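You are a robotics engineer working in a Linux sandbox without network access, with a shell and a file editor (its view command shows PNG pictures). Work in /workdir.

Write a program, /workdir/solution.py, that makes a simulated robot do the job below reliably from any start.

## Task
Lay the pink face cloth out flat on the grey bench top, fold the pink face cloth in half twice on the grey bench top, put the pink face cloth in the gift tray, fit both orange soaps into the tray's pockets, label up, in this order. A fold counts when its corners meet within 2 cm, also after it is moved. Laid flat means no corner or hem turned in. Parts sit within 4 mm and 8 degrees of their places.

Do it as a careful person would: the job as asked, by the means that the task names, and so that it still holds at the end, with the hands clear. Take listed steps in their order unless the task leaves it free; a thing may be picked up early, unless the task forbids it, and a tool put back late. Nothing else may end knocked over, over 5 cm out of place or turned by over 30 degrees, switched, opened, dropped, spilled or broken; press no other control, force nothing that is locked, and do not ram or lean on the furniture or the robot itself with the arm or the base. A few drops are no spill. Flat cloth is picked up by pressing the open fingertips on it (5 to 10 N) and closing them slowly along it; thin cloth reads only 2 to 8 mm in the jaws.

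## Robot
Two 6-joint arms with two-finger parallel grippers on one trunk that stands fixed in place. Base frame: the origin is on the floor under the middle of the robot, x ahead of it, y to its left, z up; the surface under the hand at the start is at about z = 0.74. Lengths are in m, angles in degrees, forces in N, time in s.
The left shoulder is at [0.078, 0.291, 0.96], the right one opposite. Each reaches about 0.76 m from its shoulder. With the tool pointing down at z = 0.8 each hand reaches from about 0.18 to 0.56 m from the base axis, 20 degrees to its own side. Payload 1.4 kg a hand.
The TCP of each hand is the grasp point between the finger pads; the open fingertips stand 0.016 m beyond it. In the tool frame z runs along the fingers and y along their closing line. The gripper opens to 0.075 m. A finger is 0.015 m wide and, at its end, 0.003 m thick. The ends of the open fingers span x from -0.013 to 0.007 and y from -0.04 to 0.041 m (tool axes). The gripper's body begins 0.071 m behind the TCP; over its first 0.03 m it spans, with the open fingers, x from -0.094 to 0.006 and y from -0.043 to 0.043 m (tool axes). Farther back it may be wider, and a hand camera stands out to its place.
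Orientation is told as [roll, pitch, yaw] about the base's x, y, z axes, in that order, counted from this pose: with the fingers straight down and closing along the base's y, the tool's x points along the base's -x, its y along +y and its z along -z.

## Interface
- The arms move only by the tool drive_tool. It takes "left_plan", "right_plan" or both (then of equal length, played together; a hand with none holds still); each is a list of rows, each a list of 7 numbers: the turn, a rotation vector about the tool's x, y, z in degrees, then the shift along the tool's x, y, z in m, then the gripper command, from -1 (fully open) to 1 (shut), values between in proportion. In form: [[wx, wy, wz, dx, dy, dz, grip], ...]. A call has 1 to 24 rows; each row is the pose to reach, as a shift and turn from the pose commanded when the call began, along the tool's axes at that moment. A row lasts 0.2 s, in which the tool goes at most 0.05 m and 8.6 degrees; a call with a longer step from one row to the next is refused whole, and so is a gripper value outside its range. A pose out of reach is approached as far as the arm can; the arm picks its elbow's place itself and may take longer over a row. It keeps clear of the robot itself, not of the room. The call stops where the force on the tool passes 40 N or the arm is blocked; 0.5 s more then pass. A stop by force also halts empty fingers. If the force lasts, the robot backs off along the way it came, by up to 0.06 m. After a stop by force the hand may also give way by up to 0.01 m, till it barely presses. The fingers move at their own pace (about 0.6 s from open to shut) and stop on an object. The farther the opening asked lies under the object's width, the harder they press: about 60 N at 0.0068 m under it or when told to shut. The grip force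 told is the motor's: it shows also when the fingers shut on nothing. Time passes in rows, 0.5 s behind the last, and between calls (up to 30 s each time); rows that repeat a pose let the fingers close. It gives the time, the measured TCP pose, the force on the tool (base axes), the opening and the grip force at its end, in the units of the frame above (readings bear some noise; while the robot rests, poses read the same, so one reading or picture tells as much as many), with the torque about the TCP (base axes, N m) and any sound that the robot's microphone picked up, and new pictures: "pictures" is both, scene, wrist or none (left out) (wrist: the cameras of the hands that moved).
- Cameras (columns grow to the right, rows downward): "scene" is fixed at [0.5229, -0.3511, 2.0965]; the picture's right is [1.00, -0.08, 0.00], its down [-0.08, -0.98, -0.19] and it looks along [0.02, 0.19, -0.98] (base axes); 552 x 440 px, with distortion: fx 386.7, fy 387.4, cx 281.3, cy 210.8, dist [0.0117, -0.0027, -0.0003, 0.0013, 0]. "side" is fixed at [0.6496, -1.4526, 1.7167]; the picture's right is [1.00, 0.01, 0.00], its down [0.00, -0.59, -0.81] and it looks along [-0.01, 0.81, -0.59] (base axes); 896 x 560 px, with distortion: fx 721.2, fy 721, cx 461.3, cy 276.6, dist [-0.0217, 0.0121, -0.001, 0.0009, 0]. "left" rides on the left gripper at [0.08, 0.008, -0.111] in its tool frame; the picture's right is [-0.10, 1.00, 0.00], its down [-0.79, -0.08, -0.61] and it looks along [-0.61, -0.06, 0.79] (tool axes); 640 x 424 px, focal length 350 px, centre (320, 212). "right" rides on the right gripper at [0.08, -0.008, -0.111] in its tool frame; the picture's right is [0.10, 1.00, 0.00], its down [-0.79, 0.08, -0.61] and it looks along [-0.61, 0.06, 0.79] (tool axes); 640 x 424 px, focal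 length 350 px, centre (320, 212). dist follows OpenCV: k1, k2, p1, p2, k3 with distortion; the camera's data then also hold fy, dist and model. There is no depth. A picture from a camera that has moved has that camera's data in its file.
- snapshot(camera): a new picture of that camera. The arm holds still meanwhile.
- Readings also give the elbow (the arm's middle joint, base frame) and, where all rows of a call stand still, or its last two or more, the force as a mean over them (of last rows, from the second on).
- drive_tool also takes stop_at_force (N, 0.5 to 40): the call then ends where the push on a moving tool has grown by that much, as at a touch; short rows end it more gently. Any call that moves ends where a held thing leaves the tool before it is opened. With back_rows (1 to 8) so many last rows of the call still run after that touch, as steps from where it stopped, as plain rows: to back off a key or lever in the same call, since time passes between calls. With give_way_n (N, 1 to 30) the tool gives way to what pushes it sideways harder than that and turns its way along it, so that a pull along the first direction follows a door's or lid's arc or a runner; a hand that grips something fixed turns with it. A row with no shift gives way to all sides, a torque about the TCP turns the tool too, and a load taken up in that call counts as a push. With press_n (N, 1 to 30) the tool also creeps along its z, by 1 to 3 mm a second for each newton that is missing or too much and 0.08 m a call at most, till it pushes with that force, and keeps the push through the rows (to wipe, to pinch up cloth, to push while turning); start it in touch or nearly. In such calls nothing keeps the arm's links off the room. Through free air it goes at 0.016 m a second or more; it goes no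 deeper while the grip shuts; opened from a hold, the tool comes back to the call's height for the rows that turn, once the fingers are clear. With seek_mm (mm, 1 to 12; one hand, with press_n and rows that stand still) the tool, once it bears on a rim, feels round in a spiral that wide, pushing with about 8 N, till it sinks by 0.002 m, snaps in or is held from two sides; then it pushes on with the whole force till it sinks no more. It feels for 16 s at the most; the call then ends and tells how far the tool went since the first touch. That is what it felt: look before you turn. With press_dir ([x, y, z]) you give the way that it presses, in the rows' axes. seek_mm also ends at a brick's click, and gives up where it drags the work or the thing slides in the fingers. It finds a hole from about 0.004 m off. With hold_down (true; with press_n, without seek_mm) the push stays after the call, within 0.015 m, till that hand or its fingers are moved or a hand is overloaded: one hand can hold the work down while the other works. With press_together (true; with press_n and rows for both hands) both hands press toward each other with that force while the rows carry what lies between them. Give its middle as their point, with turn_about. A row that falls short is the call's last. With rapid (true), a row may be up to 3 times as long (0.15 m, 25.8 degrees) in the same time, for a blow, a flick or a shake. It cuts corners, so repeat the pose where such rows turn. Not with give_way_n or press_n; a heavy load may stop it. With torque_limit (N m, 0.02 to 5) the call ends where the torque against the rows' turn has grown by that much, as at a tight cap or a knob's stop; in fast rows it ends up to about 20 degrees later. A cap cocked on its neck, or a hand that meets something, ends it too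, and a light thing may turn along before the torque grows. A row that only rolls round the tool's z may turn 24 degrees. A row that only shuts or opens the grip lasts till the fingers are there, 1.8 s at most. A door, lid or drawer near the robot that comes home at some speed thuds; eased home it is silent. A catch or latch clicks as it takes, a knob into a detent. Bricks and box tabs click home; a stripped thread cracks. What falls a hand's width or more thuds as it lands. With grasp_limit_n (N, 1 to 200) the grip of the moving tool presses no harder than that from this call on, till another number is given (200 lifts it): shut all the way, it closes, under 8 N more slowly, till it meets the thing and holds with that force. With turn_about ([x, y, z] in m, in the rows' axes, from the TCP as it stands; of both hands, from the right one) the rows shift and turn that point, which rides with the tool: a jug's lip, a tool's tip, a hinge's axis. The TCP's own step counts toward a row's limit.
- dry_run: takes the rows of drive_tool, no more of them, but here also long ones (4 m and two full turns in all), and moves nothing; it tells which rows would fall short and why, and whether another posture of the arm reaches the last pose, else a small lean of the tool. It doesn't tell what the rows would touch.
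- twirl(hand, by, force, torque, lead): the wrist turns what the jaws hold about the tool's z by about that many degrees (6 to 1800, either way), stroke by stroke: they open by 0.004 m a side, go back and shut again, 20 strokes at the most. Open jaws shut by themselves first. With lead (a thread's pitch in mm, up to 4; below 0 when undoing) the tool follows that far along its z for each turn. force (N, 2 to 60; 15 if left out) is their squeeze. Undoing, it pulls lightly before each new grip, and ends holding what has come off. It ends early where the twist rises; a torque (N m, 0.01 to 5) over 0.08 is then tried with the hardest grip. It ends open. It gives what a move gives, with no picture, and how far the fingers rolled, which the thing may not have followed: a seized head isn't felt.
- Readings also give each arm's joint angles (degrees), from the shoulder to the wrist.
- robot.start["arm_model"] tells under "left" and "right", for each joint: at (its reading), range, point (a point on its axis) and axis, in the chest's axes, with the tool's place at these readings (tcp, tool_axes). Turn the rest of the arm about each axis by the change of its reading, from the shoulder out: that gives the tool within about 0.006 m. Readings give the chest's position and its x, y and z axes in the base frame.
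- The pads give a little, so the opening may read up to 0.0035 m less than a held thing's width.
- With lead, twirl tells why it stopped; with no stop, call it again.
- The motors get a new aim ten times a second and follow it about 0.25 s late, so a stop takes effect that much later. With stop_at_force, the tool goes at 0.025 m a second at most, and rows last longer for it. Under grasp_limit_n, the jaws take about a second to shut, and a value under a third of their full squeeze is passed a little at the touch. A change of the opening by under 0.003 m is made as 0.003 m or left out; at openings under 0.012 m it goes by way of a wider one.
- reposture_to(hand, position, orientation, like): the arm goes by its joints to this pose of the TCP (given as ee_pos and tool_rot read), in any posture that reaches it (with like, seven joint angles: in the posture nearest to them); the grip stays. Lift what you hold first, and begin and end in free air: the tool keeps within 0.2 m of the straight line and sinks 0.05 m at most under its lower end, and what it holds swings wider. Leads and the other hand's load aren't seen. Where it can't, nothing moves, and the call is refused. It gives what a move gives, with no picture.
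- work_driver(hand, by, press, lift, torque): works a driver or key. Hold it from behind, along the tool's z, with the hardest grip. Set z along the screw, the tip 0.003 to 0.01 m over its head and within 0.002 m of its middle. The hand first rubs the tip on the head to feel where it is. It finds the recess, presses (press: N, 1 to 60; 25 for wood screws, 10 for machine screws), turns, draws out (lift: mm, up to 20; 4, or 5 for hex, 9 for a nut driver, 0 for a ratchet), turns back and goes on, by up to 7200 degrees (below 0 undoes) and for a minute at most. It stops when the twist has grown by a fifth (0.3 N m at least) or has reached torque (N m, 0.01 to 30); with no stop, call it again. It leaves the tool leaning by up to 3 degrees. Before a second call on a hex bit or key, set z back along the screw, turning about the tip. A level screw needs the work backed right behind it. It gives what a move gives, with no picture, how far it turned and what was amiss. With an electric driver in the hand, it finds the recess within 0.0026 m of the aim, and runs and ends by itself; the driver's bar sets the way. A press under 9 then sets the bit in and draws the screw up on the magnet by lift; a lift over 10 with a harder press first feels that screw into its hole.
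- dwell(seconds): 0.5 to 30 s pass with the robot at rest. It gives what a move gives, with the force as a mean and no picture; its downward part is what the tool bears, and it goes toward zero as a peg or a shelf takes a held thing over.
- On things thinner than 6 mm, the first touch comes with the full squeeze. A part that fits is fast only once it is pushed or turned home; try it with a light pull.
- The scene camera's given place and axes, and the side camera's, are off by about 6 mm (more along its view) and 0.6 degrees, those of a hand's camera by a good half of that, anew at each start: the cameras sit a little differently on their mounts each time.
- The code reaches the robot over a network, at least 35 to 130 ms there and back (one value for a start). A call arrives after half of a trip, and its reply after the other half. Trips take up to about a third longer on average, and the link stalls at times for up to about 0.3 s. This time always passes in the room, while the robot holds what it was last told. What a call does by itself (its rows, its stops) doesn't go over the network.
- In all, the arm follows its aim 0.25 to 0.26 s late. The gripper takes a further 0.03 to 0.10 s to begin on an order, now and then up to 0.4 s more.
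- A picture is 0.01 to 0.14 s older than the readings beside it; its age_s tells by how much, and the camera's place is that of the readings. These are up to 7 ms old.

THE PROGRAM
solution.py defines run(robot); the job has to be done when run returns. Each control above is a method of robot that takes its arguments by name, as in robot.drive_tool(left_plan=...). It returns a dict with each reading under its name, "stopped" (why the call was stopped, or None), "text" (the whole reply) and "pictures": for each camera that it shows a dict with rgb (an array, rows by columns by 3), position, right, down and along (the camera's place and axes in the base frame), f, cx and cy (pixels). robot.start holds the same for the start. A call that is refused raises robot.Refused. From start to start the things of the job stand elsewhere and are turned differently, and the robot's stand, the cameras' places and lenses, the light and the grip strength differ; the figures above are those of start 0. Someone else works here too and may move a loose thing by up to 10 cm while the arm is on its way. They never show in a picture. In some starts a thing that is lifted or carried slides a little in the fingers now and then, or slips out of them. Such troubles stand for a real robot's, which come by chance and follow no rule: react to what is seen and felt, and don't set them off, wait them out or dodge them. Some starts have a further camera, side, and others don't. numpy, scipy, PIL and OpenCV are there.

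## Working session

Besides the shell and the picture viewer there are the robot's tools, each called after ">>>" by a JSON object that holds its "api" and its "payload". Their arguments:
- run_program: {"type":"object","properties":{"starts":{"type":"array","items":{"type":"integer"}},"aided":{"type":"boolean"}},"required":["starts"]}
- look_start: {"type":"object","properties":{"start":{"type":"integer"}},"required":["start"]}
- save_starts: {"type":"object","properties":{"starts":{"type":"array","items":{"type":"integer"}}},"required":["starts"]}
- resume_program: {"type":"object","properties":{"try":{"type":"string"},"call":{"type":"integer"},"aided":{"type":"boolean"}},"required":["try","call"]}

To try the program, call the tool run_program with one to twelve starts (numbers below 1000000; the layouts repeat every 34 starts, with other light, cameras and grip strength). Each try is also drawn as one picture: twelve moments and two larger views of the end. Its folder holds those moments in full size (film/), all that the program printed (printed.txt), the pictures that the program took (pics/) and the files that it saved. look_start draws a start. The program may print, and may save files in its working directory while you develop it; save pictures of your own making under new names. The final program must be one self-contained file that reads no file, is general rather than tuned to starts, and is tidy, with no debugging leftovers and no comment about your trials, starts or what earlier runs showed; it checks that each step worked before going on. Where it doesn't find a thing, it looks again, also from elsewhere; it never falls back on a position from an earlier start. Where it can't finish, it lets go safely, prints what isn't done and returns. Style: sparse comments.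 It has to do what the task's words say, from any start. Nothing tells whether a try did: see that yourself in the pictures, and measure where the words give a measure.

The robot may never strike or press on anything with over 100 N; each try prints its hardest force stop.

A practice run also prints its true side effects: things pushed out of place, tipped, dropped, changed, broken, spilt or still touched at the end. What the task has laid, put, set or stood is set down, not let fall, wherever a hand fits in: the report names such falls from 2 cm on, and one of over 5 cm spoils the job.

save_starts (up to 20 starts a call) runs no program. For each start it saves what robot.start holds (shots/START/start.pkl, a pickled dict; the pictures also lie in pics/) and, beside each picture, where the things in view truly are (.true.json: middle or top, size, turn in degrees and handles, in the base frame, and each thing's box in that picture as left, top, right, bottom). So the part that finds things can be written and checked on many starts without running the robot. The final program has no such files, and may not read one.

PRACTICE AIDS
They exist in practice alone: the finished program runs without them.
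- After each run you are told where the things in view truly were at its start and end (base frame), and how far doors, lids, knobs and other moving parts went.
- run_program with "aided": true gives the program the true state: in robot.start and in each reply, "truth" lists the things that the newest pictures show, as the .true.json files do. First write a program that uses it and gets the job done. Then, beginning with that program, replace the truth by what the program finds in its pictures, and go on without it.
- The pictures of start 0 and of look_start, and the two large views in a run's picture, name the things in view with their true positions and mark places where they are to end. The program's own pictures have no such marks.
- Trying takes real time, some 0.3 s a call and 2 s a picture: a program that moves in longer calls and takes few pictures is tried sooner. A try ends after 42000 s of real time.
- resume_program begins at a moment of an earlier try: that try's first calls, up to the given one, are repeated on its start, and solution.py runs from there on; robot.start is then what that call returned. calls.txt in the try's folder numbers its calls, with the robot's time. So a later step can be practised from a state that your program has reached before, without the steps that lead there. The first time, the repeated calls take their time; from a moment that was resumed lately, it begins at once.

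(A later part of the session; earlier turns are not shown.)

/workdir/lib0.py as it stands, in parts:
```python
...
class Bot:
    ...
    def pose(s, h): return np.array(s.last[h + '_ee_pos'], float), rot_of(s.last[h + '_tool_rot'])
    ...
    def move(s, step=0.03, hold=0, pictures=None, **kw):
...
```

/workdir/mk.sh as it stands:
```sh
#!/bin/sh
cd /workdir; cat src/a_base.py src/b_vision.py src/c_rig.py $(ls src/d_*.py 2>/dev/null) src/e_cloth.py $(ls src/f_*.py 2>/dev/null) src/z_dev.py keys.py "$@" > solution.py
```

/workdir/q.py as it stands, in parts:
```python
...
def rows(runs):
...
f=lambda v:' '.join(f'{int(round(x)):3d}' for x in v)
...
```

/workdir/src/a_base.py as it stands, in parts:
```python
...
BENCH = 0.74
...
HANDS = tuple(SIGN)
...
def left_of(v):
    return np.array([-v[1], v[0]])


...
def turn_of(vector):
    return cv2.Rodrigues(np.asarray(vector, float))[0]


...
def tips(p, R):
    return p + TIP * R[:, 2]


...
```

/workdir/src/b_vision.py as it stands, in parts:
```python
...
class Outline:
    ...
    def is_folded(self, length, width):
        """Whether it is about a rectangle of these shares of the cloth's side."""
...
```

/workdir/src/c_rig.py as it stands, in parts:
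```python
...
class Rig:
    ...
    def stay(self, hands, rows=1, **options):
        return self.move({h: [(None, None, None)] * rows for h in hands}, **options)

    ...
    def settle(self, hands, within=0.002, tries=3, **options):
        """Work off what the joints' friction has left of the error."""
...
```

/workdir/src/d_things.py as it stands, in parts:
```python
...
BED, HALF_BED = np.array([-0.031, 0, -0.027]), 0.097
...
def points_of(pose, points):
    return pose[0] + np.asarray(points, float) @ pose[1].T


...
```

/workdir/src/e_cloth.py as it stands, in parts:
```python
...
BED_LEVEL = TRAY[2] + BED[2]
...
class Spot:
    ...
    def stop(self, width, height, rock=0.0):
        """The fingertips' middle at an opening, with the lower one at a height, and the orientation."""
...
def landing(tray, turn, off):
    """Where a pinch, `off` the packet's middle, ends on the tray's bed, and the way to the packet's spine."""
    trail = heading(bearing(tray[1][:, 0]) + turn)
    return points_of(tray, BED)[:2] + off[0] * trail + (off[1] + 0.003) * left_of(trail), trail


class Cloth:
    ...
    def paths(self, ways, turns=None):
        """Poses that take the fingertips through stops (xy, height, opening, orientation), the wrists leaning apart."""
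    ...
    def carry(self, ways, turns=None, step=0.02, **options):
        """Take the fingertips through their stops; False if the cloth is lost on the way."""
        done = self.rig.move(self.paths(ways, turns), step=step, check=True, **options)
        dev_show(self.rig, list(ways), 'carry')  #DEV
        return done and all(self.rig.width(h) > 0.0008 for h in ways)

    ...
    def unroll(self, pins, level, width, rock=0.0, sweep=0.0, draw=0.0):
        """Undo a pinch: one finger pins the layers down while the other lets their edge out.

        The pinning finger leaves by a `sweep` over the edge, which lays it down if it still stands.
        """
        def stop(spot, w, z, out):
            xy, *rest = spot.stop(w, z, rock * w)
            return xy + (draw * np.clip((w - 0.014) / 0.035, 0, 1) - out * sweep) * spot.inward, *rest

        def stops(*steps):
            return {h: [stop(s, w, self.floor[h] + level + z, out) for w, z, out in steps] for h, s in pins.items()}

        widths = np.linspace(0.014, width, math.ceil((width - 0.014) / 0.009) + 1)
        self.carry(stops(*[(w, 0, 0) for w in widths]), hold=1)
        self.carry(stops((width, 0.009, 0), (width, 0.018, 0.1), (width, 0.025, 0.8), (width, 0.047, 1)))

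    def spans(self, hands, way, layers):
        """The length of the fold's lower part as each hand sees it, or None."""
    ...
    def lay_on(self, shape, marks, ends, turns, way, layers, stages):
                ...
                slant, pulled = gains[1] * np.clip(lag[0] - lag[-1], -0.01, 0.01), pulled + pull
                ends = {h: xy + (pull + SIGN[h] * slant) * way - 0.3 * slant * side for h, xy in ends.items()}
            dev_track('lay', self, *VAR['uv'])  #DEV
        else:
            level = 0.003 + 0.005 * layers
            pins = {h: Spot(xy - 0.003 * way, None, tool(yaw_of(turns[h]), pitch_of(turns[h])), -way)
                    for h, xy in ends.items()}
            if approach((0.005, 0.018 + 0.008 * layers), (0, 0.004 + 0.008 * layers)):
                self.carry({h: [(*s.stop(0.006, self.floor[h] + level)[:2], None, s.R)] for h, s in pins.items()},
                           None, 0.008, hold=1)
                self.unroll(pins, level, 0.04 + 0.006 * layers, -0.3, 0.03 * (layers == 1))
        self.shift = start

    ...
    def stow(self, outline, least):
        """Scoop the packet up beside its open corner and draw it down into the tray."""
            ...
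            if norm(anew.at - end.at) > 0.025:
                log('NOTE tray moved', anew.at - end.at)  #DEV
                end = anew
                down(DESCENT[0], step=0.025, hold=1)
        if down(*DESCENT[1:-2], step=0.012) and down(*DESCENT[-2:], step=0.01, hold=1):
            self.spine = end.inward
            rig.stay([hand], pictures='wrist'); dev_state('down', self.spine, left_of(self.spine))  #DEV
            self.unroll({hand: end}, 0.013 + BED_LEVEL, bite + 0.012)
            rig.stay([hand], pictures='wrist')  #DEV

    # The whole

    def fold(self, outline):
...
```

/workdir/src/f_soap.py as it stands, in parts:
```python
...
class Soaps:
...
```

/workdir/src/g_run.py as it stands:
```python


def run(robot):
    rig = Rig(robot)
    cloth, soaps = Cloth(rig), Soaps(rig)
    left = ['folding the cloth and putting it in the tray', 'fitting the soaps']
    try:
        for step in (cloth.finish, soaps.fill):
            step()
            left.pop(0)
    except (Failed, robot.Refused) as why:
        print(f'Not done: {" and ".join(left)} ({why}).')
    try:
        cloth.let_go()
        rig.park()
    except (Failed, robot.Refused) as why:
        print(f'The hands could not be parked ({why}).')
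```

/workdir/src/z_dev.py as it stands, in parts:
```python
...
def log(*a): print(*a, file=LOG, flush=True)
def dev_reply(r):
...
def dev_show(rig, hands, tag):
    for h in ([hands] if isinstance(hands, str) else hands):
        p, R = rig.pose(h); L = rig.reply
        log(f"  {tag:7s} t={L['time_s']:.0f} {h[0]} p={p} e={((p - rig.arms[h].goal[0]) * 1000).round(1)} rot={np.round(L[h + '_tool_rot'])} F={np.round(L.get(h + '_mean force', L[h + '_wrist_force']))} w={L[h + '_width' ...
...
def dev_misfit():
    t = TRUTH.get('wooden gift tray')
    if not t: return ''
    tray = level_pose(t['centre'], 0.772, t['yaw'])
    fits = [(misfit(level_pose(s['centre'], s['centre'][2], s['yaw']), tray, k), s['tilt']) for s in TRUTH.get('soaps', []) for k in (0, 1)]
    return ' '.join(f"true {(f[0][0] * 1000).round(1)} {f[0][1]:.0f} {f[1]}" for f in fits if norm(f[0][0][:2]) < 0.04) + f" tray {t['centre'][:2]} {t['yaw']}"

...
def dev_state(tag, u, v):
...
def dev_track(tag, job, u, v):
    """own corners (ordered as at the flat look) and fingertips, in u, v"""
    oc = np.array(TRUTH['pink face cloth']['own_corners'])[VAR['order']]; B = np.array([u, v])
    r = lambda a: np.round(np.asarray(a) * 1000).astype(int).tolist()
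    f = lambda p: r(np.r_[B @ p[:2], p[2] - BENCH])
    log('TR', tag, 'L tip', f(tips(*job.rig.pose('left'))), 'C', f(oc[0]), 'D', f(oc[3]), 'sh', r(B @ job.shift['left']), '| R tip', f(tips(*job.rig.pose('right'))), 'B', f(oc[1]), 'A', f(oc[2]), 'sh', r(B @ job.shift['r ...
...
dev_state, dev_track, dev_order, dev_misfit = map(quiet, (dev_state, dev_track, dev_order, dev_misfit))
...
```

```bash
cd /workdir && cat > g2.py <<'E'
from q import *
R=[c for c in rows(['056','057','058']) if 'stow' in c and 'f1' in c]
cr=lambda v:v[0]+v[2]-v[4]
args=[]
for c in sorted(R,key=lambda c:cr(c['stow'])):
    r,s=c['name'].split('_'); p=sorted(glob.glob(f'runs/{r}_start{s}/pics/*.png'))
    print(c['name'],'creep f2',int(cr(c['fold2'])),'fin',int(cr(c['stow'])),'fin',f(c['stow']),'z2',f(c['fold2z']),'z',f(c['stowz']),'ez',c['ez'],'w',c['w'],'lev',c['lev'],'g',c['g'])
E
python3 g2.py; cat cy.py; python3 cy.py 060 | head -80
```

```text
056_206 creep f2 -29 fin -52 fin -32  -8 -61 -10 -41 -21 z2   3   7   5  21 z   8   8   8  17 ez 4.7 w 8.6 lev [2.4, 8.7, -0.2] g [0.9, -0.7, 9.5]
058_218 creep f2 -36 fin -45 fin -25   5 -21   3  -1   1 z2   3   5  17  23 z   8   8  18  27 ez 2.5 w 9.2 lev [3.4, 8.2, -0.7] g [-4.7, 2.2, 8.1]
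057_342 creep f2 -20 fin -41 fin -30   2 -42  10 -31  16 z2   3  12  25  26 z   8   8  19  22 ez 3.1 w 10.4 lev [3.7, 8.7, -0.2] g [-1.5, -1.7, 9.0]
058_219 creep f2 -30 fin -39 fin -24   0 -28   3 -13   6 z2   3  10  20  23 z   8   8  13  27 ez 7.1 w 10.9 lev [5.6, 9.7, 0.6] g [-3.4, -0.3, 9.8]
056_108 creep f2 -21 fin -32 fin -12   9 -15  13   5   3 z2   3  10  26  25 z   9   8  25  29 ez 11.5 w 10.1 lev [5.2, 10.9, 1.5] g [-3.2, 2.1, 12.4]
056_137 creep f2 -30 fin -32 fin -14   2 -16   7   2   4 z2   3  11  20  32 z   8   8  17  30 ez 11.2 w 11.1 lev [6.5, 11.7, 2.2] g [-2.8, -0.8, 13.0]
057_346 creep f2 -25 fin -31 fin -15   0 -18   4  -2  -2 z2   3  11  19  24 z   8   8  15  28 ez 9.1 w 11.2 lev [7.3, 10.4, 1.1] g [-0.6, 1.2, 11.2]
057_367 creep f2 -23 fin -28 fin -11   5  -9   3   8  -4 z2   3  11  24  24 z   8   9  19  27 ez 6.1 w 9.6 lev [3.9, 8.9, -0.1] g [2.5, 0.3, 10.7]
056_205 creep f2 -16 fin -27 fin  -7  -5  -7  -3  13 -11 z2   3  11  20  26 z   8  11  20  25 ez 10.5 w 11.799999999999999 lev [6.5, 12.6, 2.8] g [-3.8, -1.2, 13.8]
056_214 creep f2 -20 fin -27 fin -15   3 -16  -1  -4  -5 z2   3   6  23  23 z   9   8  16  27 ez 9.0 w 11.299999999999999 lev [2.1, 10.1, 0.9] g [-3.1, 4.0, 12.0]
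057_360 creep f2 -25 fin -27 fin -11   0 -13   3   3   1 z2   3  10  21  24 z   8   9  18  28 ez 5.0 w 10.5 lev [3.7, 7.8, -1.0] g [-2.7, 2.5, 8.6]
056_129 creep f2 -22 fin -26 fin -11   2 -12   6   3   1 z2   3  10  21  22 z   8   8  15  30 ez 6.6 w 10.200000000000001 lev [3.4, 8.7, -0.3] g [-1.0, -1.2, 10.0]
057_110 creep f2 -24 fin -26 fin -12   5  -8   5   6  -2 z2   3   9  24  24 z   9   8  20  26 ez 3.8 w 10.4 lev [5.1, 8.2, -0.7] g [-4.0, 2.4, 8.6]
056_122 creep f2 -18 fin -25 fin  -8  -1 -11   3   6  -4 z2   3   8  21  26 z   8  11  16  28 ez 4.0 w 10.9 lev [2.9, 8.9, -0.1] g [0.2, 0.3, 10.1]
058_216 creep f2 -26 fin -25 fin -11  -6 -10  -7   4  -2 z2   3   7  17  25 z   8   8  21  30 ez 10.9 w 10.8 lev [4.6, 10.8, 1.4] g [-3.0, 0.5, 12.3]
056_131 creep f2 -22 fin -24 fin -11  10 -14  25  -1  10 z2   3  11  19  23 z   8  10  16  26 ez 5.8 w 10.1 lev [5.3, 8.6, -0.3] g [0.3, -0.1, 9.7]
056_140 creep f2 -23 fin -24 fin -10  -3 -12  -2   2   3 z2   3  11  21  24 z   8   8  15  28 ez 8.3 w 11.299999999999999 lev [1.0, 11.2, 1.7] g [-4.4, -0.1, 12.5]
057_369 creep f2 -25 fin -24 fin  -7   4 -11  11   6   1 z2   3   9  20  26 z   8  11  17  29 ez 5.7 w 10.4 lev [4.9, 7.8, -0.9] g [-0.4, 1.2, 8.9]
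057_341 creep f2 -19 fin -23 fin -10  -3 -12   0   1  -5 z2   3   9  19  29 z   8   9  17  28 ez 12.2 w 11.0 lev [6.8, 12.5, 2.8] g [0.3, 0.2, 13.0]
057_344 creep f2 -18 fin -23 fin  -5  -5  -5  -3  13 -11 z2   3   8  25  23 z   8  11  22  34 ez 8.4 w 12.7 lev [1.6, 10.4, 1.1] g [3.3, -0.2, 10.8]
058_221 creep f2 -22 fin -23 fin  -7 -13 -11  -9   5 -12 z2   3   8  23  25 z   8  15  26  37 ez 10.5 w 10.8 lev [6.6, 11.2, 1.8] g [-4.6, 2.7, 12.4]
058_225 creep f2 -25 fin -22 fin  -8  -6 -14  -4   0   3 z2   3   7  23  30 z   8   9  15  32 ez 6.4 w 10.7 lev [0.3, 11.0, 1.6] g [1.1, -0.5, 12.7]
058_220 creep f2 -25 fin -21 fin -19   2 -25   2 -23   0 z2   3   7  19  26 z   8   8  26  34 ez 4.9 w 10.3 lev [4.9, 9.1, 0.0] g [0.6, 2.1, 10.2]
058_224 creep f2 -25 fin -21 fin -13   2 -17   8  -9  11 z2   3  10  21  28 z   8   9  15  27 ez 3.1 w 10.9 lev [3.5, 8.6, -0.3] g [-1.3, -0.3, 9.6]
058_217 creep f2 -22 fin -20 fin  -7  -7  -9  -5   4  -5 z2   3   6  16  24 z   8  10  18  28 ez 4.6 w 10.9 lev [1.8, 8.9, -0.1] g [1.6, 0.9, 10.6]
057_348 creep f2 -22 fin -19 fin  -4   2 -11  11   4  -1 z2   3  11  22  23 z   8  13  18  26 ez 2.5 w 10.5 lev [3.9, 7.9, -0.9] g [-1.1, 0.4, 9.4]
057_350 creep f2 -30 fin -19 fin -11   0 -11   3  -3   1 z2   3   7  19  27 z   8   9  17  29 ez 8.3 w 11.2 lev [2.8, 11.1, 1.7] g [-2.6, -2.7, 12.0]
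058_223 creep f2 -21 fin -19 fin  -6  -9 -15  -6  -2  10 z2   3   8  26  24 z   8  11  14  30 ez 6.8 w 10.7 lev [3.3, 10.3, 1.0] g [-1.7, 1.9, 11.4]
058_227 creep f2 -20 fin -19 fin  -6  -3  -8  -2   5  -7 z2   3   7  19  25 z   8  12  17  28 ez 6.4 w 10.9 lev [11.3, 9.6, 0.5] g [-4.0, 3.0, 10.0]
058_226 creep f2 -18 fin -17 fin -19   6 -15  -7 -17   3 z2   3   6  17  26 z   8   8  21  26 ez 6.2 w 8.9 lev [1.7, 9.0, 0.0] g [-2.6, 0.7, 10.1]
056_110 creep f2 -25 fin -16 fin  -4   6  -5  -3   7 -13 z2   3   8  18  22 z   8  11  23  24 ez 1.3 w 10.5 lev [4.1, 7.6, -1.1] g [-4.0, 2.7, 8.4]
056_138 creep f2 -25 fin -15 fin -11  11 -14   5 -10   5 z2   3   7  18  30 z   8   8  13  32 ez 4.2 w 10.7 lev [3.2, 9.8, 0.6] g [0.7, 3.0, 10.6]
057_351 creep f2 -20 fin -15 fin -10   0 -13  -3  -8   1 z2   3   8  18  24 z   8   8  20  30 ez 1.9 w 11.700000000000001 lev [3.6, 8.6, -0.3] g [-0.8, 2.5, 9.3]
056_113 creep f2 -20 fin -13 fin -10  10  -8   4  -5   4 z2   3   7  19  24 z   9   8  22  29 ez 1.1 w 10.4 lev [3.4, 7.8, -0.9] g [-3.9, 1.2, 8.6]
057_131 creep f2 -26 fin -13 fin  -6   8  -9  17  -2   9 z2   3   8  15  24 z   8  11  25  36 ez 3.6 w 9.9 lev [5.9, 8.9, -0.1] g [-1.5, -3.0, 9.4]
import re,glob,sys,numpy as np
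from q import nums,f
out={}
for r in sys.argv[1:]:
  for fn in sorted(glob.glob(f'runs/{r}_start*/log.txt')):
    prev=None; line=fn.split('/')[1][9:]+' '; c={}
    for l in open(fn):
        if l.startswith('VARIANT'): c=dict(k=int(re.search(r"'k': (\d+)",l)[1]))
        if l.startswith('  pinch'): c['w']=float(re.search(r'w=([\d.]+)',l)[1])*1000
        if l.startswith('ST '):
            t=l.split()[1]; n=nums(l.split(t)[1].replace('B-A','').replace('C-D',''))
            if t=='fold1': line+='f1'+f(n[:4])
            if 'max=' not in l: continue
            if t=='fold2': prev=np.array(n[:6]); line+=' f2'+f(prev)
            if t=='down': c['z']=n[7]
            if t=='stow':
                now=np.array(n[:6])
                if 'z' in c:
                    out.setdefault(c['k'],[]).append(np.r_[now-prev,prev,c['z'],n[6]]); line+=f" |{c['k']}:"+f((now-prev)[::2])
                else: line+=' |--'
                prev=now
    print(line,'END',f(prev) if prev is not None else '')
for k,v in sorted(out.items()):
    v=np.array(v); print(k,len(v),'d',v[:,:6].mean(0).round(1),'sd',v[:,:6].std(0).round(1),'Az',v[:,12].mean().round(),'big',(abs(v[:,:6]).max(1)>12).sum())
681 f1  0 -13   9 -13 f2-12   0 -13   2   4  17 |1: -2  -4  -6 |2:  0   2   4 |0:  0   1  -2 |1:  0   1   2 |2:  0   0  -1 |0: -4  -5  -6 END -18  12 -18  11  -5  11
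682 f1  6  -9  15 -11 f2 -8  -9 -14 -10   3  -1 |0: -1  -2  -4 |1: -8  -3  -2 |2: -9  -7 -10 |0: -2  -1  -2 |1: -3  -2   0 |2: -1   0   3 END -32  27 -29  31 -12  31
684 f1  4  -5   4 -17 f2 -4  -5  -4   3   9  15 |0: -6  -6  -3 |1: -1   0  -1 |2: -2  -2  -1 |0: -2  -2  -4 |1: -4   0   3 |2: -2   3   3 END -21  19 -11  18   6  16
686 f1 -3 -10   0 -13 f2-11   3 -11  13   0  12 |2: -2  -5  -2 |0:  2   2   4 |1:  0   1   1 |2: -2   0   0 |0: -3  -4  -4 |1: -2   1   2 END -18  21 -16  24   1  15
688 f1 -1 -16   0 -11 f2-14  -1 -10   5   1  12 |0:  0  -6  -3 |1: -3  -5  -5 |2: -9  -5  -3 |0: -3  -2  -2 |1: -3  -3  -3 |2: 13   4  -3 END -19   9 -27   9 -18   5
690 f1  7  -9  14 -13 f2 -8  -9 -10  -3   4   9 |2: -2   0  -1 |0: -2  -3  -3 |1: -1   4   7 |2: -1   0   0 |0: -3  -3  -2 |1: -3  -1  -1 END -20  10 -13   9   4  10
693 f1  2  -9   1 -13 f2 -9  -3  -7  -4   3   0 |1: -6  -9  -7 |2:  1   3   4 |0: -3  -5  -3 |1:  2   2   2 |2: -6  -3  -5 |0:  1  -1   1 END -20  -1 -20   3  -5  -2
694 f1 -4 -16  10 -19 f2-16   3 -11  -2 -10  21 |1: 14  18  18 |2:-12  -9  -8 |0:  2   4   6 |1: -6   6   3 |2: -7   0   1 |0: -3   2   4 END -28  23  10   1  14   8
696 f1  0 -15   2 -16 f2-14   0 -15   8  -6   8 |0: -2  -3  -5 |1:  3   3   5 |2: -5  -2  -1 |0: -2   0   1 |1: -2   4   4 |2:  1   1   2 END -21   7 -12   3   0  -1
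700 f1  3 -12  14 -15 f2-12  -3  -8  -7   2   5 |1: -1  -1   2 |2: -2  -2  -2 |0:-10  -9 -10 |1: -1   1   0 |2: -1   4   4 |0:  2  -1  -1 END -25   5 -16  -9  -5 -11
703 f1  4  -9   8 -18 f2-10  -3  -5  -3   3   4 |0: -3  -7  -3 |1: -3  -2  -1 |2: -8  -9  -7 |0:-11 -11 -12 |1: 36   9  10 |2:-38 -12 -11 END -37   6 -37   9 -21   3
707 f1 -4 -17  11 -14 f2-14   4 -12   0   4   6 |0:  0   0  -1 |1: -1   2   1 |2:  1  -2  -1 |0:  0  -5  -7 |1: -1  -1   1 |2: -4  -1  -2 END -19  10 -19  -1  -5  -3
0 24 d [-2.2  0.7 -2.8  0.1 -2.5 -1.5] sd [3.2 3.6 3.5 3.4 4.  3.7] Az 22.0 big 0
1 24 d [ 0.2  3.   0.9  1.2  1.5 -0.5] sd [8.5 2.4 5.1 2.7 5.1 3.3] Az 25.0 big 2
2 24 d [-4.   3.4 -1.8  3.1 -1.5  0.9] sd [8.5 3.6 4.1 3.5 4.1 3.4] Az 25.0 big 2
```

```bash
cd /workdir && cp src/e_cloth.py v/e_cloth_061.py && python3 - <<'E'
s=open('src/e_cloth.py').read()
s=s.replace("""            rig.stay([hand], pictures='wrist')  #DEV

    # The whole""","""            rig.stay([hand], pictures='wrist')  #DEV
            VAR['landed'] = end, self.tray if seen is None else (seen[0] - np.r_[self.shift[hand], 0], seen[1])  #DEV

    # The whole""")
s=s.replace("""                self.carry({h: [(*s.stop(0.006, self.floor[h] + level)[:2], None, s.R)] for h, s in pins.items()},
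                           None, 0.008, hold=1)
""","""                dev_phase(self, 'low', layers)  #DEV
                self.carry({h: [(*s.stop(0.006, self.floor[h] + level)[:2], None, s.R)] for h, s in pins.items()},
                           None, 0.008, hold=1)
                dev_phase(self, 'pin', layers)  #DEV
""")
s=s.replace("""        self.carry(stops(*[(w, 0, 0) for w in widths]), hold=1)
""","""        self.carry(stops(*[(w, 0, 0) for w in widths]), hold=1)
        dev_phase(self, 'open', len(pins) % 2 + 1)  #DEV
""")
s=s.replace("""(width, 0.025, 0.8), (width, 0.047, 1)))
""","""(width, 0.025, 0.8), (width, 0.047, 1)))
        dev_phase(self, 'swept', len(pins) % 2 + 1)  #DEV
""")
open('src/e_cloth.py','w').write(s)
open('src/z_dev.py','a').write('''
def dev_phase(job, tag, layers):
    if VAR.get('phase') and layers == 1 and 'uv' in VAR:
        job.rig.stay(HANDS, pictures='wrist'); dev_track(tag, job, *VAR['uv']); dev_show(job.rig, HANDS, tag)
''')
E
cat > src/x41.py <<'E'
def tamp(self):
    rig, hand = self.rig, 'right'
    end, tray = VAR.pop('landed'); w = end.inward; l = left_of(w); c = points_of(tray, BED)[:2]
    dev_state('open', w, l)
    y = (end.at - c) @ l
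    log('  landed', ((end.at - c) @ w * 1000).round(), (y * 1000).round())
    def at(x, y): return c + x * w + y * l
    R = turn_of(-math.radians(6) * np.r_[l, 0]) @ end.R
    z0 = self.floor[hand] + BED_LEVEL
    def go(*stops, **o): return self.carry({hand: [(at(x, y), z, 0.0, R) for x, y, z in stops]}, None, o.pop('step', 0.008), **o) if 0 else rig.move(self.paths({hand: [(at(x, y), z, 0.0, R) for x, y, z in stops]}), step=o.pop('step', 0.008), **o)
    x0 = -HALF_BED + 0.017
    go((x0, y, z0 + 0.055), step=0.015, hold=1); rig.settle([hand], 0.002, 2)
    go((x0, y, z0 + 0.008)); go((x0, y, z0 + 0.001), push=3.0, hold=2, pictures='wrist'); dev_show(rig, [hand], 'bed')
    p, Q = rig.pose(hand); z = tips(p, Q)[2] - BENCH - self.lift[hand]
    log('  bedz', round(1000 * (z - z0), 1)); dev_state('t0', w, l)
    z = min(z, z0 + 0.004) + 0.001
    for L in (0.134, 0.126, 0.118, 0.11):
        x = HALF_BED - L - 0.003
        go((x, y, z), step=0.006, hold=1); rig.settle([hand], 0.002, 1); rig.stay([hand], pictures='wrist'); dev_show(rig, [hand], 'tamp'); dev_state(f'in{L*1000:.0f}', w, l)
        go((x - 0.025, y, z + 0.001), step=0.008, hold=2, pictures='wrist'); dev_state(f'out{L*1000:.0f}', w, l)
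    go((x - 0.025, y, z + 0.06), step=0.012)
real_run=run
def run(robot):
    dev_reply(robot.start); VAR['cap']=CAP; VAR['phase']=1
    Soaps.fill=lambda self:None
    put=Cloth.put_in; stow=Cloth.stow
    def stow2(self,*a):
        stow(self,*a)
        if 'landed' in VAR: tamp(self)
    Cloth.stow=stow2
    def put_in(self, outline):
        if not outline.is_folded(0.5,0.5): return outline
        VAR['cap']=CAP+80; put(self, outline); raise TimeoutError
    Cloth.put_in=put_in
    try: real_run(robot)
    except TimeoutError: pass
    except Exception: log('  | EXC',traceback.format_exc()[-600:])
    log('END',NOW[0],dev_misfit())
CAP=240
E
python3 - <<'E'
s=open('/workdir/src/e_cloth.py').read()
s=s.replace("return points_of(tray, BED)[:2] + off[0] * trail + (off[1] + 0.003) * left_of(trail), trail","return points_of(tray, BED)[:2] + (off[0] + 0.012) * trail + (off[1] + 0.003) * left_of(trail), trail")
open('/workdir/src/e_cloth.py','w').write(s)
E
./mk.sh src/g_run.py src/x41.py; W=0.0104 SEQ="[0,1,2,3,4,4,6]" python3 fake.py 4; grep EXC -A12 log.txt; tail -30 log.txt | cut -c1-170; cat fake.py | head -70
```

```text
4 279.1999999999999
ST held B[-6, 159] C[129, 183] D[124, 61] max=225 z [3, 3, 6, 2] A [117, -687] top 53 t=232
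  carry   t=235 r p=[0.452 0.099 0.914] e=[0.1 0.3 1.5] rot=[ 37. -13.  -9.] F=[ 0. -1. -1.] w=0.0104 ff=50
  carry   t=238 r p=[ 0.403 -0.173  0.898] e=[-0.5 -0.2  0.3] rot=[ 37. -13.   2.] F=[ 0. -1. -1.] w=0.0104 ff=50
  tray now [0. 0. 0.] {}
  carry   t=242 r p=[ 0.474 -0.203  0.761] e=[-0.  -0.2 -0.5] rot=[ 37. -13.   2.] F=[ 0. -1. -1.] w=0.0104 ff=50
  carry   t=243 r p=[ 0.488 -0.21   0.74 ] e=[ 0.4 -0.  -0.6] rot=[ 27. -14.   4.] F=[ 0. -1. -1.] w=0.0104 ff=50
ST down B[25, 157] C[162, 156] D[134, 37] max=225 z [3, 3, 6, 2] A [-17, -696] top 53 t=244
  carry   t=246 r p=[ 0.493 -0.237  0.736] e=[ 0.1 -0.   0.5] rot=[  3. -16.  10.] F=[ 0. -1. -1.] w=0.066 ff=0
  carry   t=248 r p=[ 0.494 -0.237  0.784] e=[0.7 0.  1.2] rot=[  3. -16.  10.] F=[ 0. -1. -1.] w=0.066 ff=0
ST open B[25, 157] C[162, 156] D[134, 37] max=225 z [3, 3, 6, 2] A [-17, -696] top 53 t=249
  landed 8.0 -35.0
  bed     t=253 r p=[ 0.494 -0.292  0.712] e=[-9.3 -0.9 -9.7] rot=[  6. -14.   9.] F=[ 0. -1. -1.] w=0.0104 ff=50
  bedz -8.8
ST t0 B[25, 157] C[162, 156] D[134, 37] max=225 z [3, 3, 6, 2] A [-17, -696] top 53 t=253
  tamp    t=256 r p=[ 0.495 -0.252  0.712] e=[-0.9  0.1 -1.1] rot=[  6. -16.   9.] F=[ 0. -1. -1.] w=0.0104 ff=50
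ST in134 B[25, 157] C[162, 156] D[134, 37] max=225 z [3, 3, 6, 2] A [-17, -696] top 53 t=256
ST out134 B[25, 157] C[162, 156] D[134, 37] max=225 z [3, 3, 6, 2] A [-17, -696] top 53 t=258
  tamp    t=261 r p=[ 0.495 -0.244  0.713] e=[0.1 0.2 0.6] rot=[  6. -16.   9.] F=[ 0. -1. -1.] w=0.0104 ff=50
ST in126 B[25, 157] C[162, 156] D[134, 37] max=225 z [3, 3, 6, 2] A [-17, -696] top 53 t=261
ST out126 B[25, 157] C[162, 156] D[134, 37] max=225 z [3, 3, 6, 2] A [-17, -696] top 53 t=263
  tamp    t=265 r p=[ 0.493 -0.236  0.713] e=[0.1 0.2 0.6] rot=[  6. -16.   9.] F=[ 0. -1. -1.] w=0.0104 ff=50
ST in118 B[25, 157] C[162, 156] D[134, 37] max=225 z [3, 3, 6, 2] A [-17, -696] top 53 t=265
ST out118 B[25, 157] C[162, 156] D[134, 37] max=225 z [3, 3, 6, 2] A [-17, -696] top 53 t=267
  tamp    t=270 r p=[ 0.491 -0.228  0.713] e=[0.1 0.2 0.6] rot=[  6. -16.   9.] F=[ 0. -1. -1.] w=0.0104 ff=50
ST in110 B[25, 157] C[162, 156] D[134, 37] max=225 z [3, 3, 6, 2] A [-17, -696] top 53 t=270
ST out110 B[25, 157] C[162, 156] D[134, 37] max=225 z [3, 3, 6, 2] A [-17, -696] top 53 t=272
LOOK t=279/6 area=0.27 angles=[99, 92, 83, 100] open=0.48 top=0.793 oc=[[0.624, 0.242, 0.742], [0.502, 0.247, 0.746], [0.527, 0.112, 0.743], [0.686, 0.118, 0.743]]
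ST stow B[25, 157] C[162, 156] D[134, 37] max=225 z [3, 3, 6, 2] A [-17, -696] top 53 t=279
BED along -69.0 73.0 across -69.0 73.0 area 0.274 overhang -0.024 tray [ 0.445 -0.244]
END 279.1999999999999  tray [0.444, -0.238] -79.0
# dry check: kinematic robot with a painted flat cloth
import pickle,json,sys,numpy as np,cv2
G={}; exec(open('solution.py').read(),G); globals().update({k:v for k,v in G.items() if not k.startswith('__')})
import os
SEQ=eval(os.environ.get('SEQ','[0,1,2,3,4]'))
class Fake:
    class Refused(Exception): pass
    def __init__(s,n):
        s.start=pickle.load(open(f'shots/{n}/start.pkl','rb')); s.start['truth']=json.load(open(f'shots/{n}/pics/000_scene.true.json'))['things']; s.st=dict(s.start); s.looks=0
        s.polys=[None,[(.54,.28),(.30,.27),(.29,.02),(.46,.04),(.53,.15)],[(.575,.283),(.31,.283),(.31,.018),(.575,.018)],[(.47,.283),(.335,.283),(.335,.018),(.47,.018)],[(.47,.15),(.335,.15),(.335,.018),(.47,.018)],[(.415,.128),(.28,.128),(.28,-.008),(.415,-.008)]]
        v=View(s.start['pictures']['scene']); v.balance(); o=find_cloth(v); s.polys[0]=o.points; t=find_tray(v); G['find_tray']=lambda view,*a:t; s.polys.append(points_of(t,BED+np.array([[1,1,0],[-1,1,0],[-1,-1,0],[1,-1,0]])*0.068)[:,:2])
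    def paint(s,cam):
        cam=dict(cam); im=np.full(cam['rgb'].shape,150,np.uint8); P=np.array(s.polys[SEQ[min(max(s.looks-1,0),len(SEQ)-1)]]); P=np.vstack([np.linspace(a,b,30) for a,b in zip(P,np.roll(P,-1,0))])
        cv2.fillPoly(im,[np.clip(View(cam).pixels(np.c_[P,np.full(len(P),0.743)]),-5000,5000).astype(np.int32)],(220,160,162)); cam['rgb']=im; return cam
    def drive_tool(s,**k):
        s.st=dict(s.st); s.st['text']=''; s.st['pictures']={}
        for h in('left','right'):
            if h+'_plan' in k:
                rows=np.array(k[h+'_plan']); assert len(rows)<=24
                assert np.linalg.norm(np.diff(np.vstack([np.zeros(3),rows[:,3:6]]),axis=0),axis=1).max()<=(0.15 if k.get("rapid") else 0.05)
                R=Rot.from_euler('xyz',s.st[h+'_tool_rot'],degrees=True).as_matrix()@DOWN; r=rows[-1]
                p=np.array(s.st[h+'_ee_pos'])+R@r[3:6]; R=R@Rot.from_rotvec(r[:3],degrees=True).as_matrix()
                s.st[h+'_ee_pos']=list(p); s.st[h+'_tool_rot']=list(Rot.from_matrix(R@DOWN).as_euler('xyz',degrees=True))
                s.st[h+'_width']=max(float(os.environ.get("W",0.008)),(1-r[6])/2*SPAN); s.st[h+'_finger_force']=50*(r[6]>0.9)
                if k.get('pictures'):
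                    g=SIGN[h]; A=np.array([[-0.10*g,1,0],[-.79,-.08*g,-.61],[-.61,-.06*g,.79]])@R.T
                    s.st['pictures'][h]=s.paint(dict(s.start['pictures'][h],position=p+R@[0.08,0.008*g,-0.111],right=A[0],down=A[1],along=A[2]))
        s.st['time_s']+=0.2*len(rows)+0.6
        return s.st
    def reposture_to(s,hand,position,orientation):
        s.st=dict(s.st); s.st[hand+'_ee_pos']=position; s.st[hand+'_tool_rot']=orientation; return s.st
    def dry_run(s,**k):
        assert all(len(v)<=24 for v in k.values()); return dict(text='every row is in reach')
    def snapshot(s,camera):
        s.looks+=camera=='scene'; return dict(truth=s.start['truth'],text='',pictures={camera:s.paint(s.start['pictures'][camera])})
for n in map(int,sys.argv[1:]):
    f=Fake(n); G['run'](f); print(n,f.st['time_s'])
```

>>> {"api": "run_program", "payload": {"starts": [681,682,684,686,688,690,693,694,696,700,703,707], "aided": true}}

```text
start 681: the program ran to its end; ended at 240 s after 136 calls; force stops 0; side effects: none; picture: runs/062_start681/film.png
truly, at the start (base frame, m): pink face cloth middle [0.524, 0.221, 0.757], its own corners [[0.512, 0.242, 0.743], [0.402, 0.179, 0.75], [0.48, 0.116, 0.748], [0.617, 0.178, 0.743]], 40% lying open; grey bench top top [0.545, -0.18, 0.74], turned -90.0 degrees; gift tray top [0.403, -0.285, 0.745], turned -84.0 degrees; wooden gift tray middle [0.406, -0.315, 0.756], turned -84.0 degrees; lemongrass guest soap middle [0.24, -0.281, 0.754], turned -90.0 degrees; lemongrass guest soap middle [0.24, -0.359, 0.754], turned -90.0 degrees; white soap tray middle [0.24, -0.32, 0.744], turned -90.0 degrees
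truly, at the end (base frame, m): pink face cloth middle [0.464, 0.177, 0.744], its own corners [[0.537, 0.351, 0.75], [0.629, 0.107, 0.743], [0.382, 0.006, 0.743], [0.31, 0.26, 0.749]], 95% lying open; grey bench top top [0.545, -0.18, 0.74], turned -90.0 degrees; gift tray top [0.403, -0.285, 0.745], turned -84.0 degrees; wooden gift tray middle [0.406, -0.315, 0.756], turned -84.0 degrees; lemongrass guest soap middle [0.24, -0.281, 0.754], turned -90.0 degrees; lemongrass guest soap middle [0.24, -0.359, 0.754], turned -90.0 degrees; white soap tray middle [0.24, -0.32, 0.744], turned -90.0 degrees

start 682: the program ran to its end; ended at 253 s after 199 calls; force stops 0; side effects: none; picture: runs/062_start682/film.png
truly, at the start (base frame, m): pink face cloth middle [0.692, 0.328, 0.758], its own corners [[0.685, 0.354, 0.743], [0.561, 0.329, 0.745], [0.607, 0.318, 0.764], [0.762, 0.249, 0.743]], 36% lying open; grey bench top top [0.595, -0.13, 0.74], turned -90.0 degrees; gift tray top [0.57, -0.204, 0.745], turned 169.0 degrees; wooden gift tray middle [0.54, -0.198, 0.756], turned 169.0 degrees; lemongrass guest soap middle [0.282, -0.236, 0.754], turned -97.0 degrees; lemongrass guest soap middle [0.273, -0.313, 0.754], turned -97.0 degrees; white soap tray middle [0.277, -0.274, 0.744], turned -97.0 degrees
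truly, at the end (base frame, m): pink face cloth middle [0.581, -0.192, 0.758], its own corners [[0.635, -0.254, 0.777], [0.637, -0.262, 0.767], [0.636, -0.259, 0.749], [0.639, -0.248, 0.749]], 26% lying open; grey bench top top [0.595, -0.13, 0.74], turned -90.0 degrees; gift tray top [0.57, -0.204, 0.745], turned 169.0 degrees; wooden gift tray middle [0.54, -0.198, 0.756], turned 169.0 degrees; lemongrass guest soap middle [0.282, -0.236, 0.754], turned -97.0 degrees; lemongrass guest soap middle [0.273, -0.313, 0.754], turned -97.0 degrees; white soap tray middle [0.277, -0.274, 0.744], turned -97.0 degrees

start 684: the program ran to its end; ended at 259 s after 196 calls; force stops 0; side effects: none; picture: runs/062_start684/film.png
truly, at the start (base frame, m): pink face cloth middle [0.625, 0.208, 0.755], its own corners [[0.624, 0.241, 0.742], [0.502, 0.246, 0.746], [0.527, 0.112, 0.743], [0.686, 0.118, 0.743]], 48% lying open; grey bench top top [0.545, -0.18, 0.74], turned -90.0 degrees; gift tray top [0.438, -0.208, 0.745], turned -79.0 degrees; wooden gift tray middle [0.444, -0.238, 0.756], turned -79.0 degrees; lemongrass guest soap middle [0.237, -0.267, 0.754], turned -87.0 degrees; lemongrass guest soap middle [0.24, -0.345, 0.754], turned -87.0 degrees; white soap tray middle [0.239, -0.306, 0.744], turned -87.0 degrees
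truly, at the end (base frame, m): pink face cloth middle [0.429, -0.184, 0.76], its own corners [[0.508, -0.212, 0.778], [0.514, -0.216, 0.773], [0.515, -0.218, 0.753], [0.5, -0.201, 0.747]], 25% lying open; grey bench top top [0.545, -0.18, 0.74], turned -90.0 degrees; gift tray top [0.437, -0.208, 0.745], turned -79.0 degrees; wooden gift tray middle [0.444, -0.238, 0.756], turned -79.0 degrees; lemongrass guest soap middle [0.237, -0.267, 0.754], turned -87.0 degrees; lemongrass guest soap middle [0.24, -0.345, 0.754], turned -87.0 degrees; white soap tray middle [0.239, -0.306, 0.744], turned -87.0 degrees

start 686: the program ran to its end; ended at 276 s after 206 calls; force stops 0; side effects: none; picture: runs/062_start686/film.png
truly, at the start (base frame, m): pink face cloth middle [0.563, 0.284, 0.758], its own corners [[0.553, 0.309, 0.742], [0.437, 0.252, 0.745], [0.486, 0.219, 0.762], [0.647, 0.232, 0.743]], 38% lying open; grey bench top top [0.545, -0.18, 0.74], turned -90.0 degrees; gift tray top [0.489, -0.25, 0.745], turned -167.0 degrees; wooden gift tray middle [0.459, -0.257, 0.756], turned -167.0 degrees; lemongrass guest soap middle [0.235, -0.226, 0.754], turned -102.0 degrees; lemongrass guest soap middle [0.219, -0.302, 0.754], turned -102.0 degrees; white soap tray middle [0.227, -0.264, 0.744], turned -102.0 degrees
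truly, at the end (base frame, m): pink face cloth middle [0.491, -0.223, 0.76], its own corners [[0.572, -0.237, 0.771], [0.578, -0.25, 0.754], [0.583, -0.241, 0.748], [0.577, -0.228, 0.748]], 25% lying open; grey bench top top [0.545, -0.18, 0.74], turned -90.0 degrees; gift tray top [0.489, -0.25, 0.745], turned -167.0 degrees; wooden gift tray middle [0.459, -0.257, 0.756], turned -167.0 degrees; lemongrass guest soap middle [0.235, -0.226, 0.754], turned -102.0 degrees; lemongrass guest soap middle [0.219, -0.302, 0.754], turned -102.0 degrees; white soap tray middle [0.227, -0.264, 0.744], turned -102.0 degrees

start 688: the program ran to its end; ended at 247 s after 193 calls; force stops 0; side effects: none; picture: runs/062_start688/film.png
truly, at the start (base frame, m): pink face cloth middle [0.598, 0.228, 0.756], its own corners [[0.598, 0.267, 0.743], [0.469, 0.212, 0.75], [0.531, 0.127, 0.745], [0.693, 0.175, 0.744]], 43% lying open; grey bench top top [0.545, -0.18, 0.74], turned -90.0 degrees; gift tray top [0.481, -0.342, 0.745], turned 159.0 degrees; wooden gift tray middle [0.452, -0.33, 0.756], turned 159.0 degrees; lemongrass guest soap middle [0.235, -0.284, 0.754], turned -98.0 degrees; lemongrass guest soap middle [0.224, -0.362, 0.754], turned -98.0 degrees; white soap tray middle [0.23, -0.323, 0.744], turned -98.0 degrees
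truly, at the end (base frame, m): pink face cloth middle [0.494, -0.34, 0.76], its own corners [[0.543, -0.404, 0.769], [0.537, -0.419, 0.761], [0.539, -0.423, 0.752], [0.54, -0.418, 0.748]], 26% lying open; grey bench top top [0.545, -0.18, 0.74], turned -90.0 degrees; gift tray top [0.481, -0.342, 0.745], turned 159.0 degrees; wooden gift tray middle [0.452, -0.33, 0.756], turned 159.0 degrees; lemongrass guest soap middle [0.235, -0.284, 0.754], turned -98.0 degrees; lemongrass guest soap middle [0.224, -0.362, 0.754], turned -98.0 degrees; white soap tray middle [0.23, -0.323, 0.744], turned -98.0 degrees

start 690: the program ran to its end; ended at 298 s after 210 calls; force stops 0; side effects: none; picture: runs/062_start690/film.png
truly, at the start (base frame, m): pink face cloth middle [0.613, 0.449, 0.758], its own corners [[0.604, 0.473, 0.743], [0.485, 0.457, 0.745], [0.521, 0.416, 0.761], [0.678, 0.367, 0.743]], 39% lying open; grey bench top top [0.595, -0.03, 0.74], turned -90.0 degrees; gift tray top [0.557, -0.184, 0.745], turned -140.0 degrees; wooden gift tray middle [0.534, -0.204, 0.756], turned -140.0 degrees; lemongrass guest soap middle [0.284, -0.128, 0.754], turned -98.0 degrees; lemongrass guest soap middle [0.274, -0.206, 0.754], turned -98.0 degrees; white soap tray middle [0.279, -0.167, 0.744], turned -98.0 degrees
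truly, at the end (base frame, m): pink face cloth middle [0.569, -0.158, 0.761], its own corners [[0.577, -0.242, 0.773], [0.574, -0.246, 0.763], [0.581, -0.246, 0.751], [0.586, -0.227, 0.747]], 24% lying open; grey bench top top [0.595, -0.03, 0.74], turned -90.0 degrees; gift tray top [0.557, -0.184, 0.745], turned -140.0 degrees; wooden gift tray middle [0.533, -0.204, 0.756], turned -140.0 degrees; lemongrass guest soap middle [0.284, -0.128, 0.754], turned -98.0 degrees; lemongrass guest soap middle [0.274, -0.206, 0.754], turned -98.0 degrees; white soap tray middle [0.279, -0.167, 0.744], turned -98.0 degrees

start 693: the program ran to its end; ended at 312 s after 228 calls; force stops 0; side effects: none; picture: runs/062_start693/film.png
truly, at the start (base frame, m): pink face cloth middle [0.623, 0.338, 0.757], its own corners [[0.614, 0.366, 0.743], [0.495, 0.32, 0.747], [0.549, 0.249, 0.746], [0.71, 0.28, 0.743]], 41% lying open; grey bench top top [0.645, -0.13, 0.74], turned -90.0 degrees; gift tray top [0.522, -0.146, 0.745], turned -79.0 degrees; wooden gift tray middle [0.527, -0.177, 0.756], turned -79.0 degrees; lemongrass guest soap middle [0.336, -0.182, 0.754], turned -106.0 degrees; lemongrass guest soap middle [0.314, -0.257, 0.754], turned -106.0 degrees; white soap tray middle [0.325, -0.219, 0.744], turned -106.0 degrees
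truly, at the end (base frame, m): pink face cloth middle [0.515, -0.126, 0.762], its own corners [[0.596, -0.131, 0.776], [0.595, -0.148, 0.748], [0.604, -0.132, 0.748], [0.579, -0.141, 0.748]], 24% lying open; grey bench top top [0.645, -0.13, 0.74], turned -90.0 degrees; gift tray top [0.522, -0.145, 0.745], turned -79.0 degrees; wooden gift tray middle [0.527, -0.176, 0.756], turned -79.0 degrees; lemongrass guest soap middle [0.336, -0.182, 0.754], turned -106.0 degrees; lemongrass guest soap middle [0.314, -0.257, 0.754], turned -106.0 degrees; white soap tray middle [0.325, -0.219, 0.744], turned -106.0 degrees

start 694: the program ran to its end; ended at 244 s after 195 calls; force stops 0; side effects: none; picture: runs/062_start694/film.png
truly, at the start (base frame, m): pink face cloth middle [0.64, 0.214, 0.755], its own corners [[0.641, 0.245, 0.742], [0.519, 0.257, 0.746], [0.534, 0.127, 0.743], [0.698, 0.119, 0.743]], 48% lying open; grey bench top top [0.645, -0.23, 0.74], turned -90.0 degrees; gift tray top [0.6, -0.412, 0.745], turned 135.0 degrees; wooden gift tray middle [0.578, -0.39, 0.756], turned 135.0 degrees; lemongrass guest soap middle [0.33, -0.295, 0.754], turned -91.0 degrees; lemongrass guest soap middle [0.328, -0.373, 0.754], turned -91.0 degrees; white soap tray middle [0.329, -0.334, 0.744], turned -91.0 degrees
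truly, at the end (base frame, m): pink face cloth middle [0.61, -0.413, 0.759], its own corners [[0.638, -0.49, 0.774], [0.623, -0.5, 0.763], [0.627, -0.497, 0.748], [0.633, -0.49, 0.748]], 26% lying open; grey bench top top [0.645, -0.23, 0.74], turned -90.0 degrees; gift tray top [0.6, -0.412, 0.745], turned 135.0 degrees; wooden gift tray middle [0.578, -0.39, 0.756], turned 135.0 degrees; lemongrass guest soap middle [0.33, -0.295, 0.754], turned -91.0 degrees; lemongrass guest soap middle [0.328, -0.373, 0.754], turned -91.0 degrees; white soap tray middle [0.329, -0.334, 0.744], turned -91.0 degrees

start 696: the program ran to its end; ended at 243 s after 192 calls; force stops 0; side effects: none; picture: runs/062_start696/film.png
truly, at the start (base frame, m): pink face cloth middle [0.574, 0.228, 0.759], its own corners [[0.565, 0.249, 0.743], [0.452, 0.186, 0.745], [0.502, 0.162, 0.762], [0.665, 0.179, 0.744]], 36% lying open; grey bench top top [0.595, -0.23, 0.74], turned -90.0 degrees; gift tray top [0.531, -0.44, 0.745], turned -158.0 degrees; wooden gift tray middle [0.502, -0.452, 0.756], turned -158.0 degrees; lemongrass guest soap middle [0.29, -0.331, 0.754], turned -90.0 degrees; lemongrass guest soap middle [0.29, -0.409, 0.754], turned -90.0 degrees; white soap tray middle [0.29, -0.37, 0.744], turned -90.0 degrees
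truly, at the end (base frame, m): pink face cloth middle [0.546, -0.438, 0.762], its own corners [[0.534, -0.519, 0.777], [0.527, -0.521, 0.756], [0.542, -0.509, 0.747], [0.546, -0.507, 0.75]], 24% lying open; grey bench top top [0.595, -0.23, 0.74], turned -90.0 degrees; gift tray top [0.531, -0.44, 0.745], turned -158.0 degrees; wooden gift tray middle [0.502, -0.452, 0.756], turned -158.0 degrees; lemongrass guest soap middle [0.29, -0.331, 0.754], turned -90.0 degrees; lemongrass guest soap middle [0.29, -0.409, 0.754], turned -90.0 degrees; white soap tray middle [0.29, -0.37, 0.744], turned -90.0 degrees

start 700: the program ran to its end; ended at 243 s after 202 calls; force stops 0; side effects: none; picture: runs/062_start700/film.png
truly, at the start (base frame, m): pink face cloth middle [0.581, 0.247, 0.755], its own corners [[0.58, 0.279, 0.742], [0.459, 0.284, 0.748], [0.482, 0.154, 0.743], [0.641, 0.157, 0.743]], 47% lying open; grey bench top top [0.595, -0.18, 0.74], turned -90.0 degrees; gift tray top [0.473, -0.265, 0.745], turned -90.0 degrees; wooden gift tray middle [0.473, -0.296, 0.756], turned -90.0 degrees; lemongrass guest soap middle [0.282, -0.262, 0.754], turned -102.0 degrees; lemongrass guest soap middle [0.266, -0.338, 0.754], turned -102.0 degrees; white soap tray middle [0.274, -0.3, 0.744], turned -102.0 degrees
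truly, at the end (base frame, m): pink face cloth middle [0.473, -0.243, 0.763], its own corners [[0.547, -0.275, 0.77], [0.55, -0.283, 0.758], [0.551, -0.272, 0.748], [0.55, -0.263, 0.748]], 23% lying open; grey bench top top [0.595, -0.18, 0.74], turned -90.0 degrees; gift tray top [0.473, -0.265, 0.745], turned -90.0 degrees; wooden gift tray middle [0.473, -0.296, 0.756], turned -90.0 degrees; lemongrass guest soap middle [0.282, -0.262, 0.754], turned -102.0 degrees; lemongrass guest soap middle [0.266, -0.338, 0.754], turned -102.0 degrees; white soap tray middle [0.274, -0.3, 0.744], turned -102.0 degrees

start 703: the program ran to its end; ended at 260 s after 195 calls; force stops 0; side effects: none; picture: runs/062_start703/film.png
truly, at the start (base frame, m): pink face cloth middle [0.656, 0.208, 0.756], its own corners [[0.648, 0.233, 0.743], [0.528, 0.194, 0.746], [0.586, 0.108, 0.744], [0.743, 0.146, 0.743]], 42% lying open; grey bench top top [0.595, -0.23, 0.74], turned -90.0 degrees; gift tray top [0.546, -0.365, 0.745], turned -137.0 degrees; wooden gift tray middle [0.523, -0.386, 0.756], turned -137.0 degrees; lemongrass guest soap middle [0.285, -0.326, 0.754], turned -90.0 degrees; lemongrass guest soap middle [0.285, -0.404, 0.754], turned -90.0 degrees; white soap tray middle [0.285, -0.365, 0.744], turned -90.0 degrees
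truly, at the end (base frame, m): pink face cloth middle [0.576, -0.35, 0.762], its own corners [[0.592, -0.425, 0.767], [0.594, -0.436, 0.754], [0.598, -0.433, 0.75], [0.598, -0.422, 0.748]], 24% lying open; grey bench top top [0.595, -0.23, 0.74], turned -90.0 degrees; gift tray top [0.546, -0.365, 0.745], turned -137.0 degrees; wooden gift tray middle [0.523, -0.386, 0.756], turned -137.0 degrees; lemongrass guest soap middle [0.285, -0.326, 0.754], turned -90.0 degrees; lemongrass guest soap middle [0.285, -0.404, 0.754], turned -90.0 degrees; white soap tray middle [0.285, -0.365, 0.744], turned -90.0 degrees

start 707: the program ran to its end; ended at 252 s after 193 calls; force stops 0; side effects: none; picture: runs/062_start707/film.png
truly, at the start (base frame, m): pink face cloth middle [0.587, 0.232, 0.757], its own corners [[0.579, 0.258, 0.743], [0.461, 0.209, 0.75], [0.521, 0.136, 0.751], [0.679, 0.175, 0.743]], 41% lying open; grey bench top top [0.545, -0.18, 0.74], turned -90.0 degrees; gift tray top [0.47, -0.244, 0.745], turned -113.0 degrees; wooden gift tray middle [0.458, -0.272, 0.756], turned -113.0 degrees; lemongrass guest soap middle [0.231, -0.26, 0.754], turned -83.0 degrees; lemongrass guest soap middle [0.241, -0.337, 0.754], turned -83.0 degrees; white soap tray middle [0.236, -0.299, 0.744], turned -83.0 degrees
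truly, at the end (base frame, m): pink face cloth middle [0.479, -0.228, 0.76], its own corners [[0.533, -0.292, 0.778], [0.525, -0.3, 0.768], [0.525, -0.296, 0.748], [0.526, -0.281, 0.747]], 25% lying open; grey bench top top [0.545, -0.18, 0.74], turned -90.0 degrees; gift tray top [0.47, -0.244, 0.745], turned -113.0 degrees; wooden gift tray middle [0.458, -0.272, 0.756], turned -113.0 degrees; lemongrass guest soap middle [0.231, -0.26, 0.754], turned -83.0 degrees; lemongrass guest soap middle [0.241, -0.337, 0.754], turned -83.0 degrees; white soap tray middle [0.236, -0.299, 0.744], turned -83.0 degrees
```

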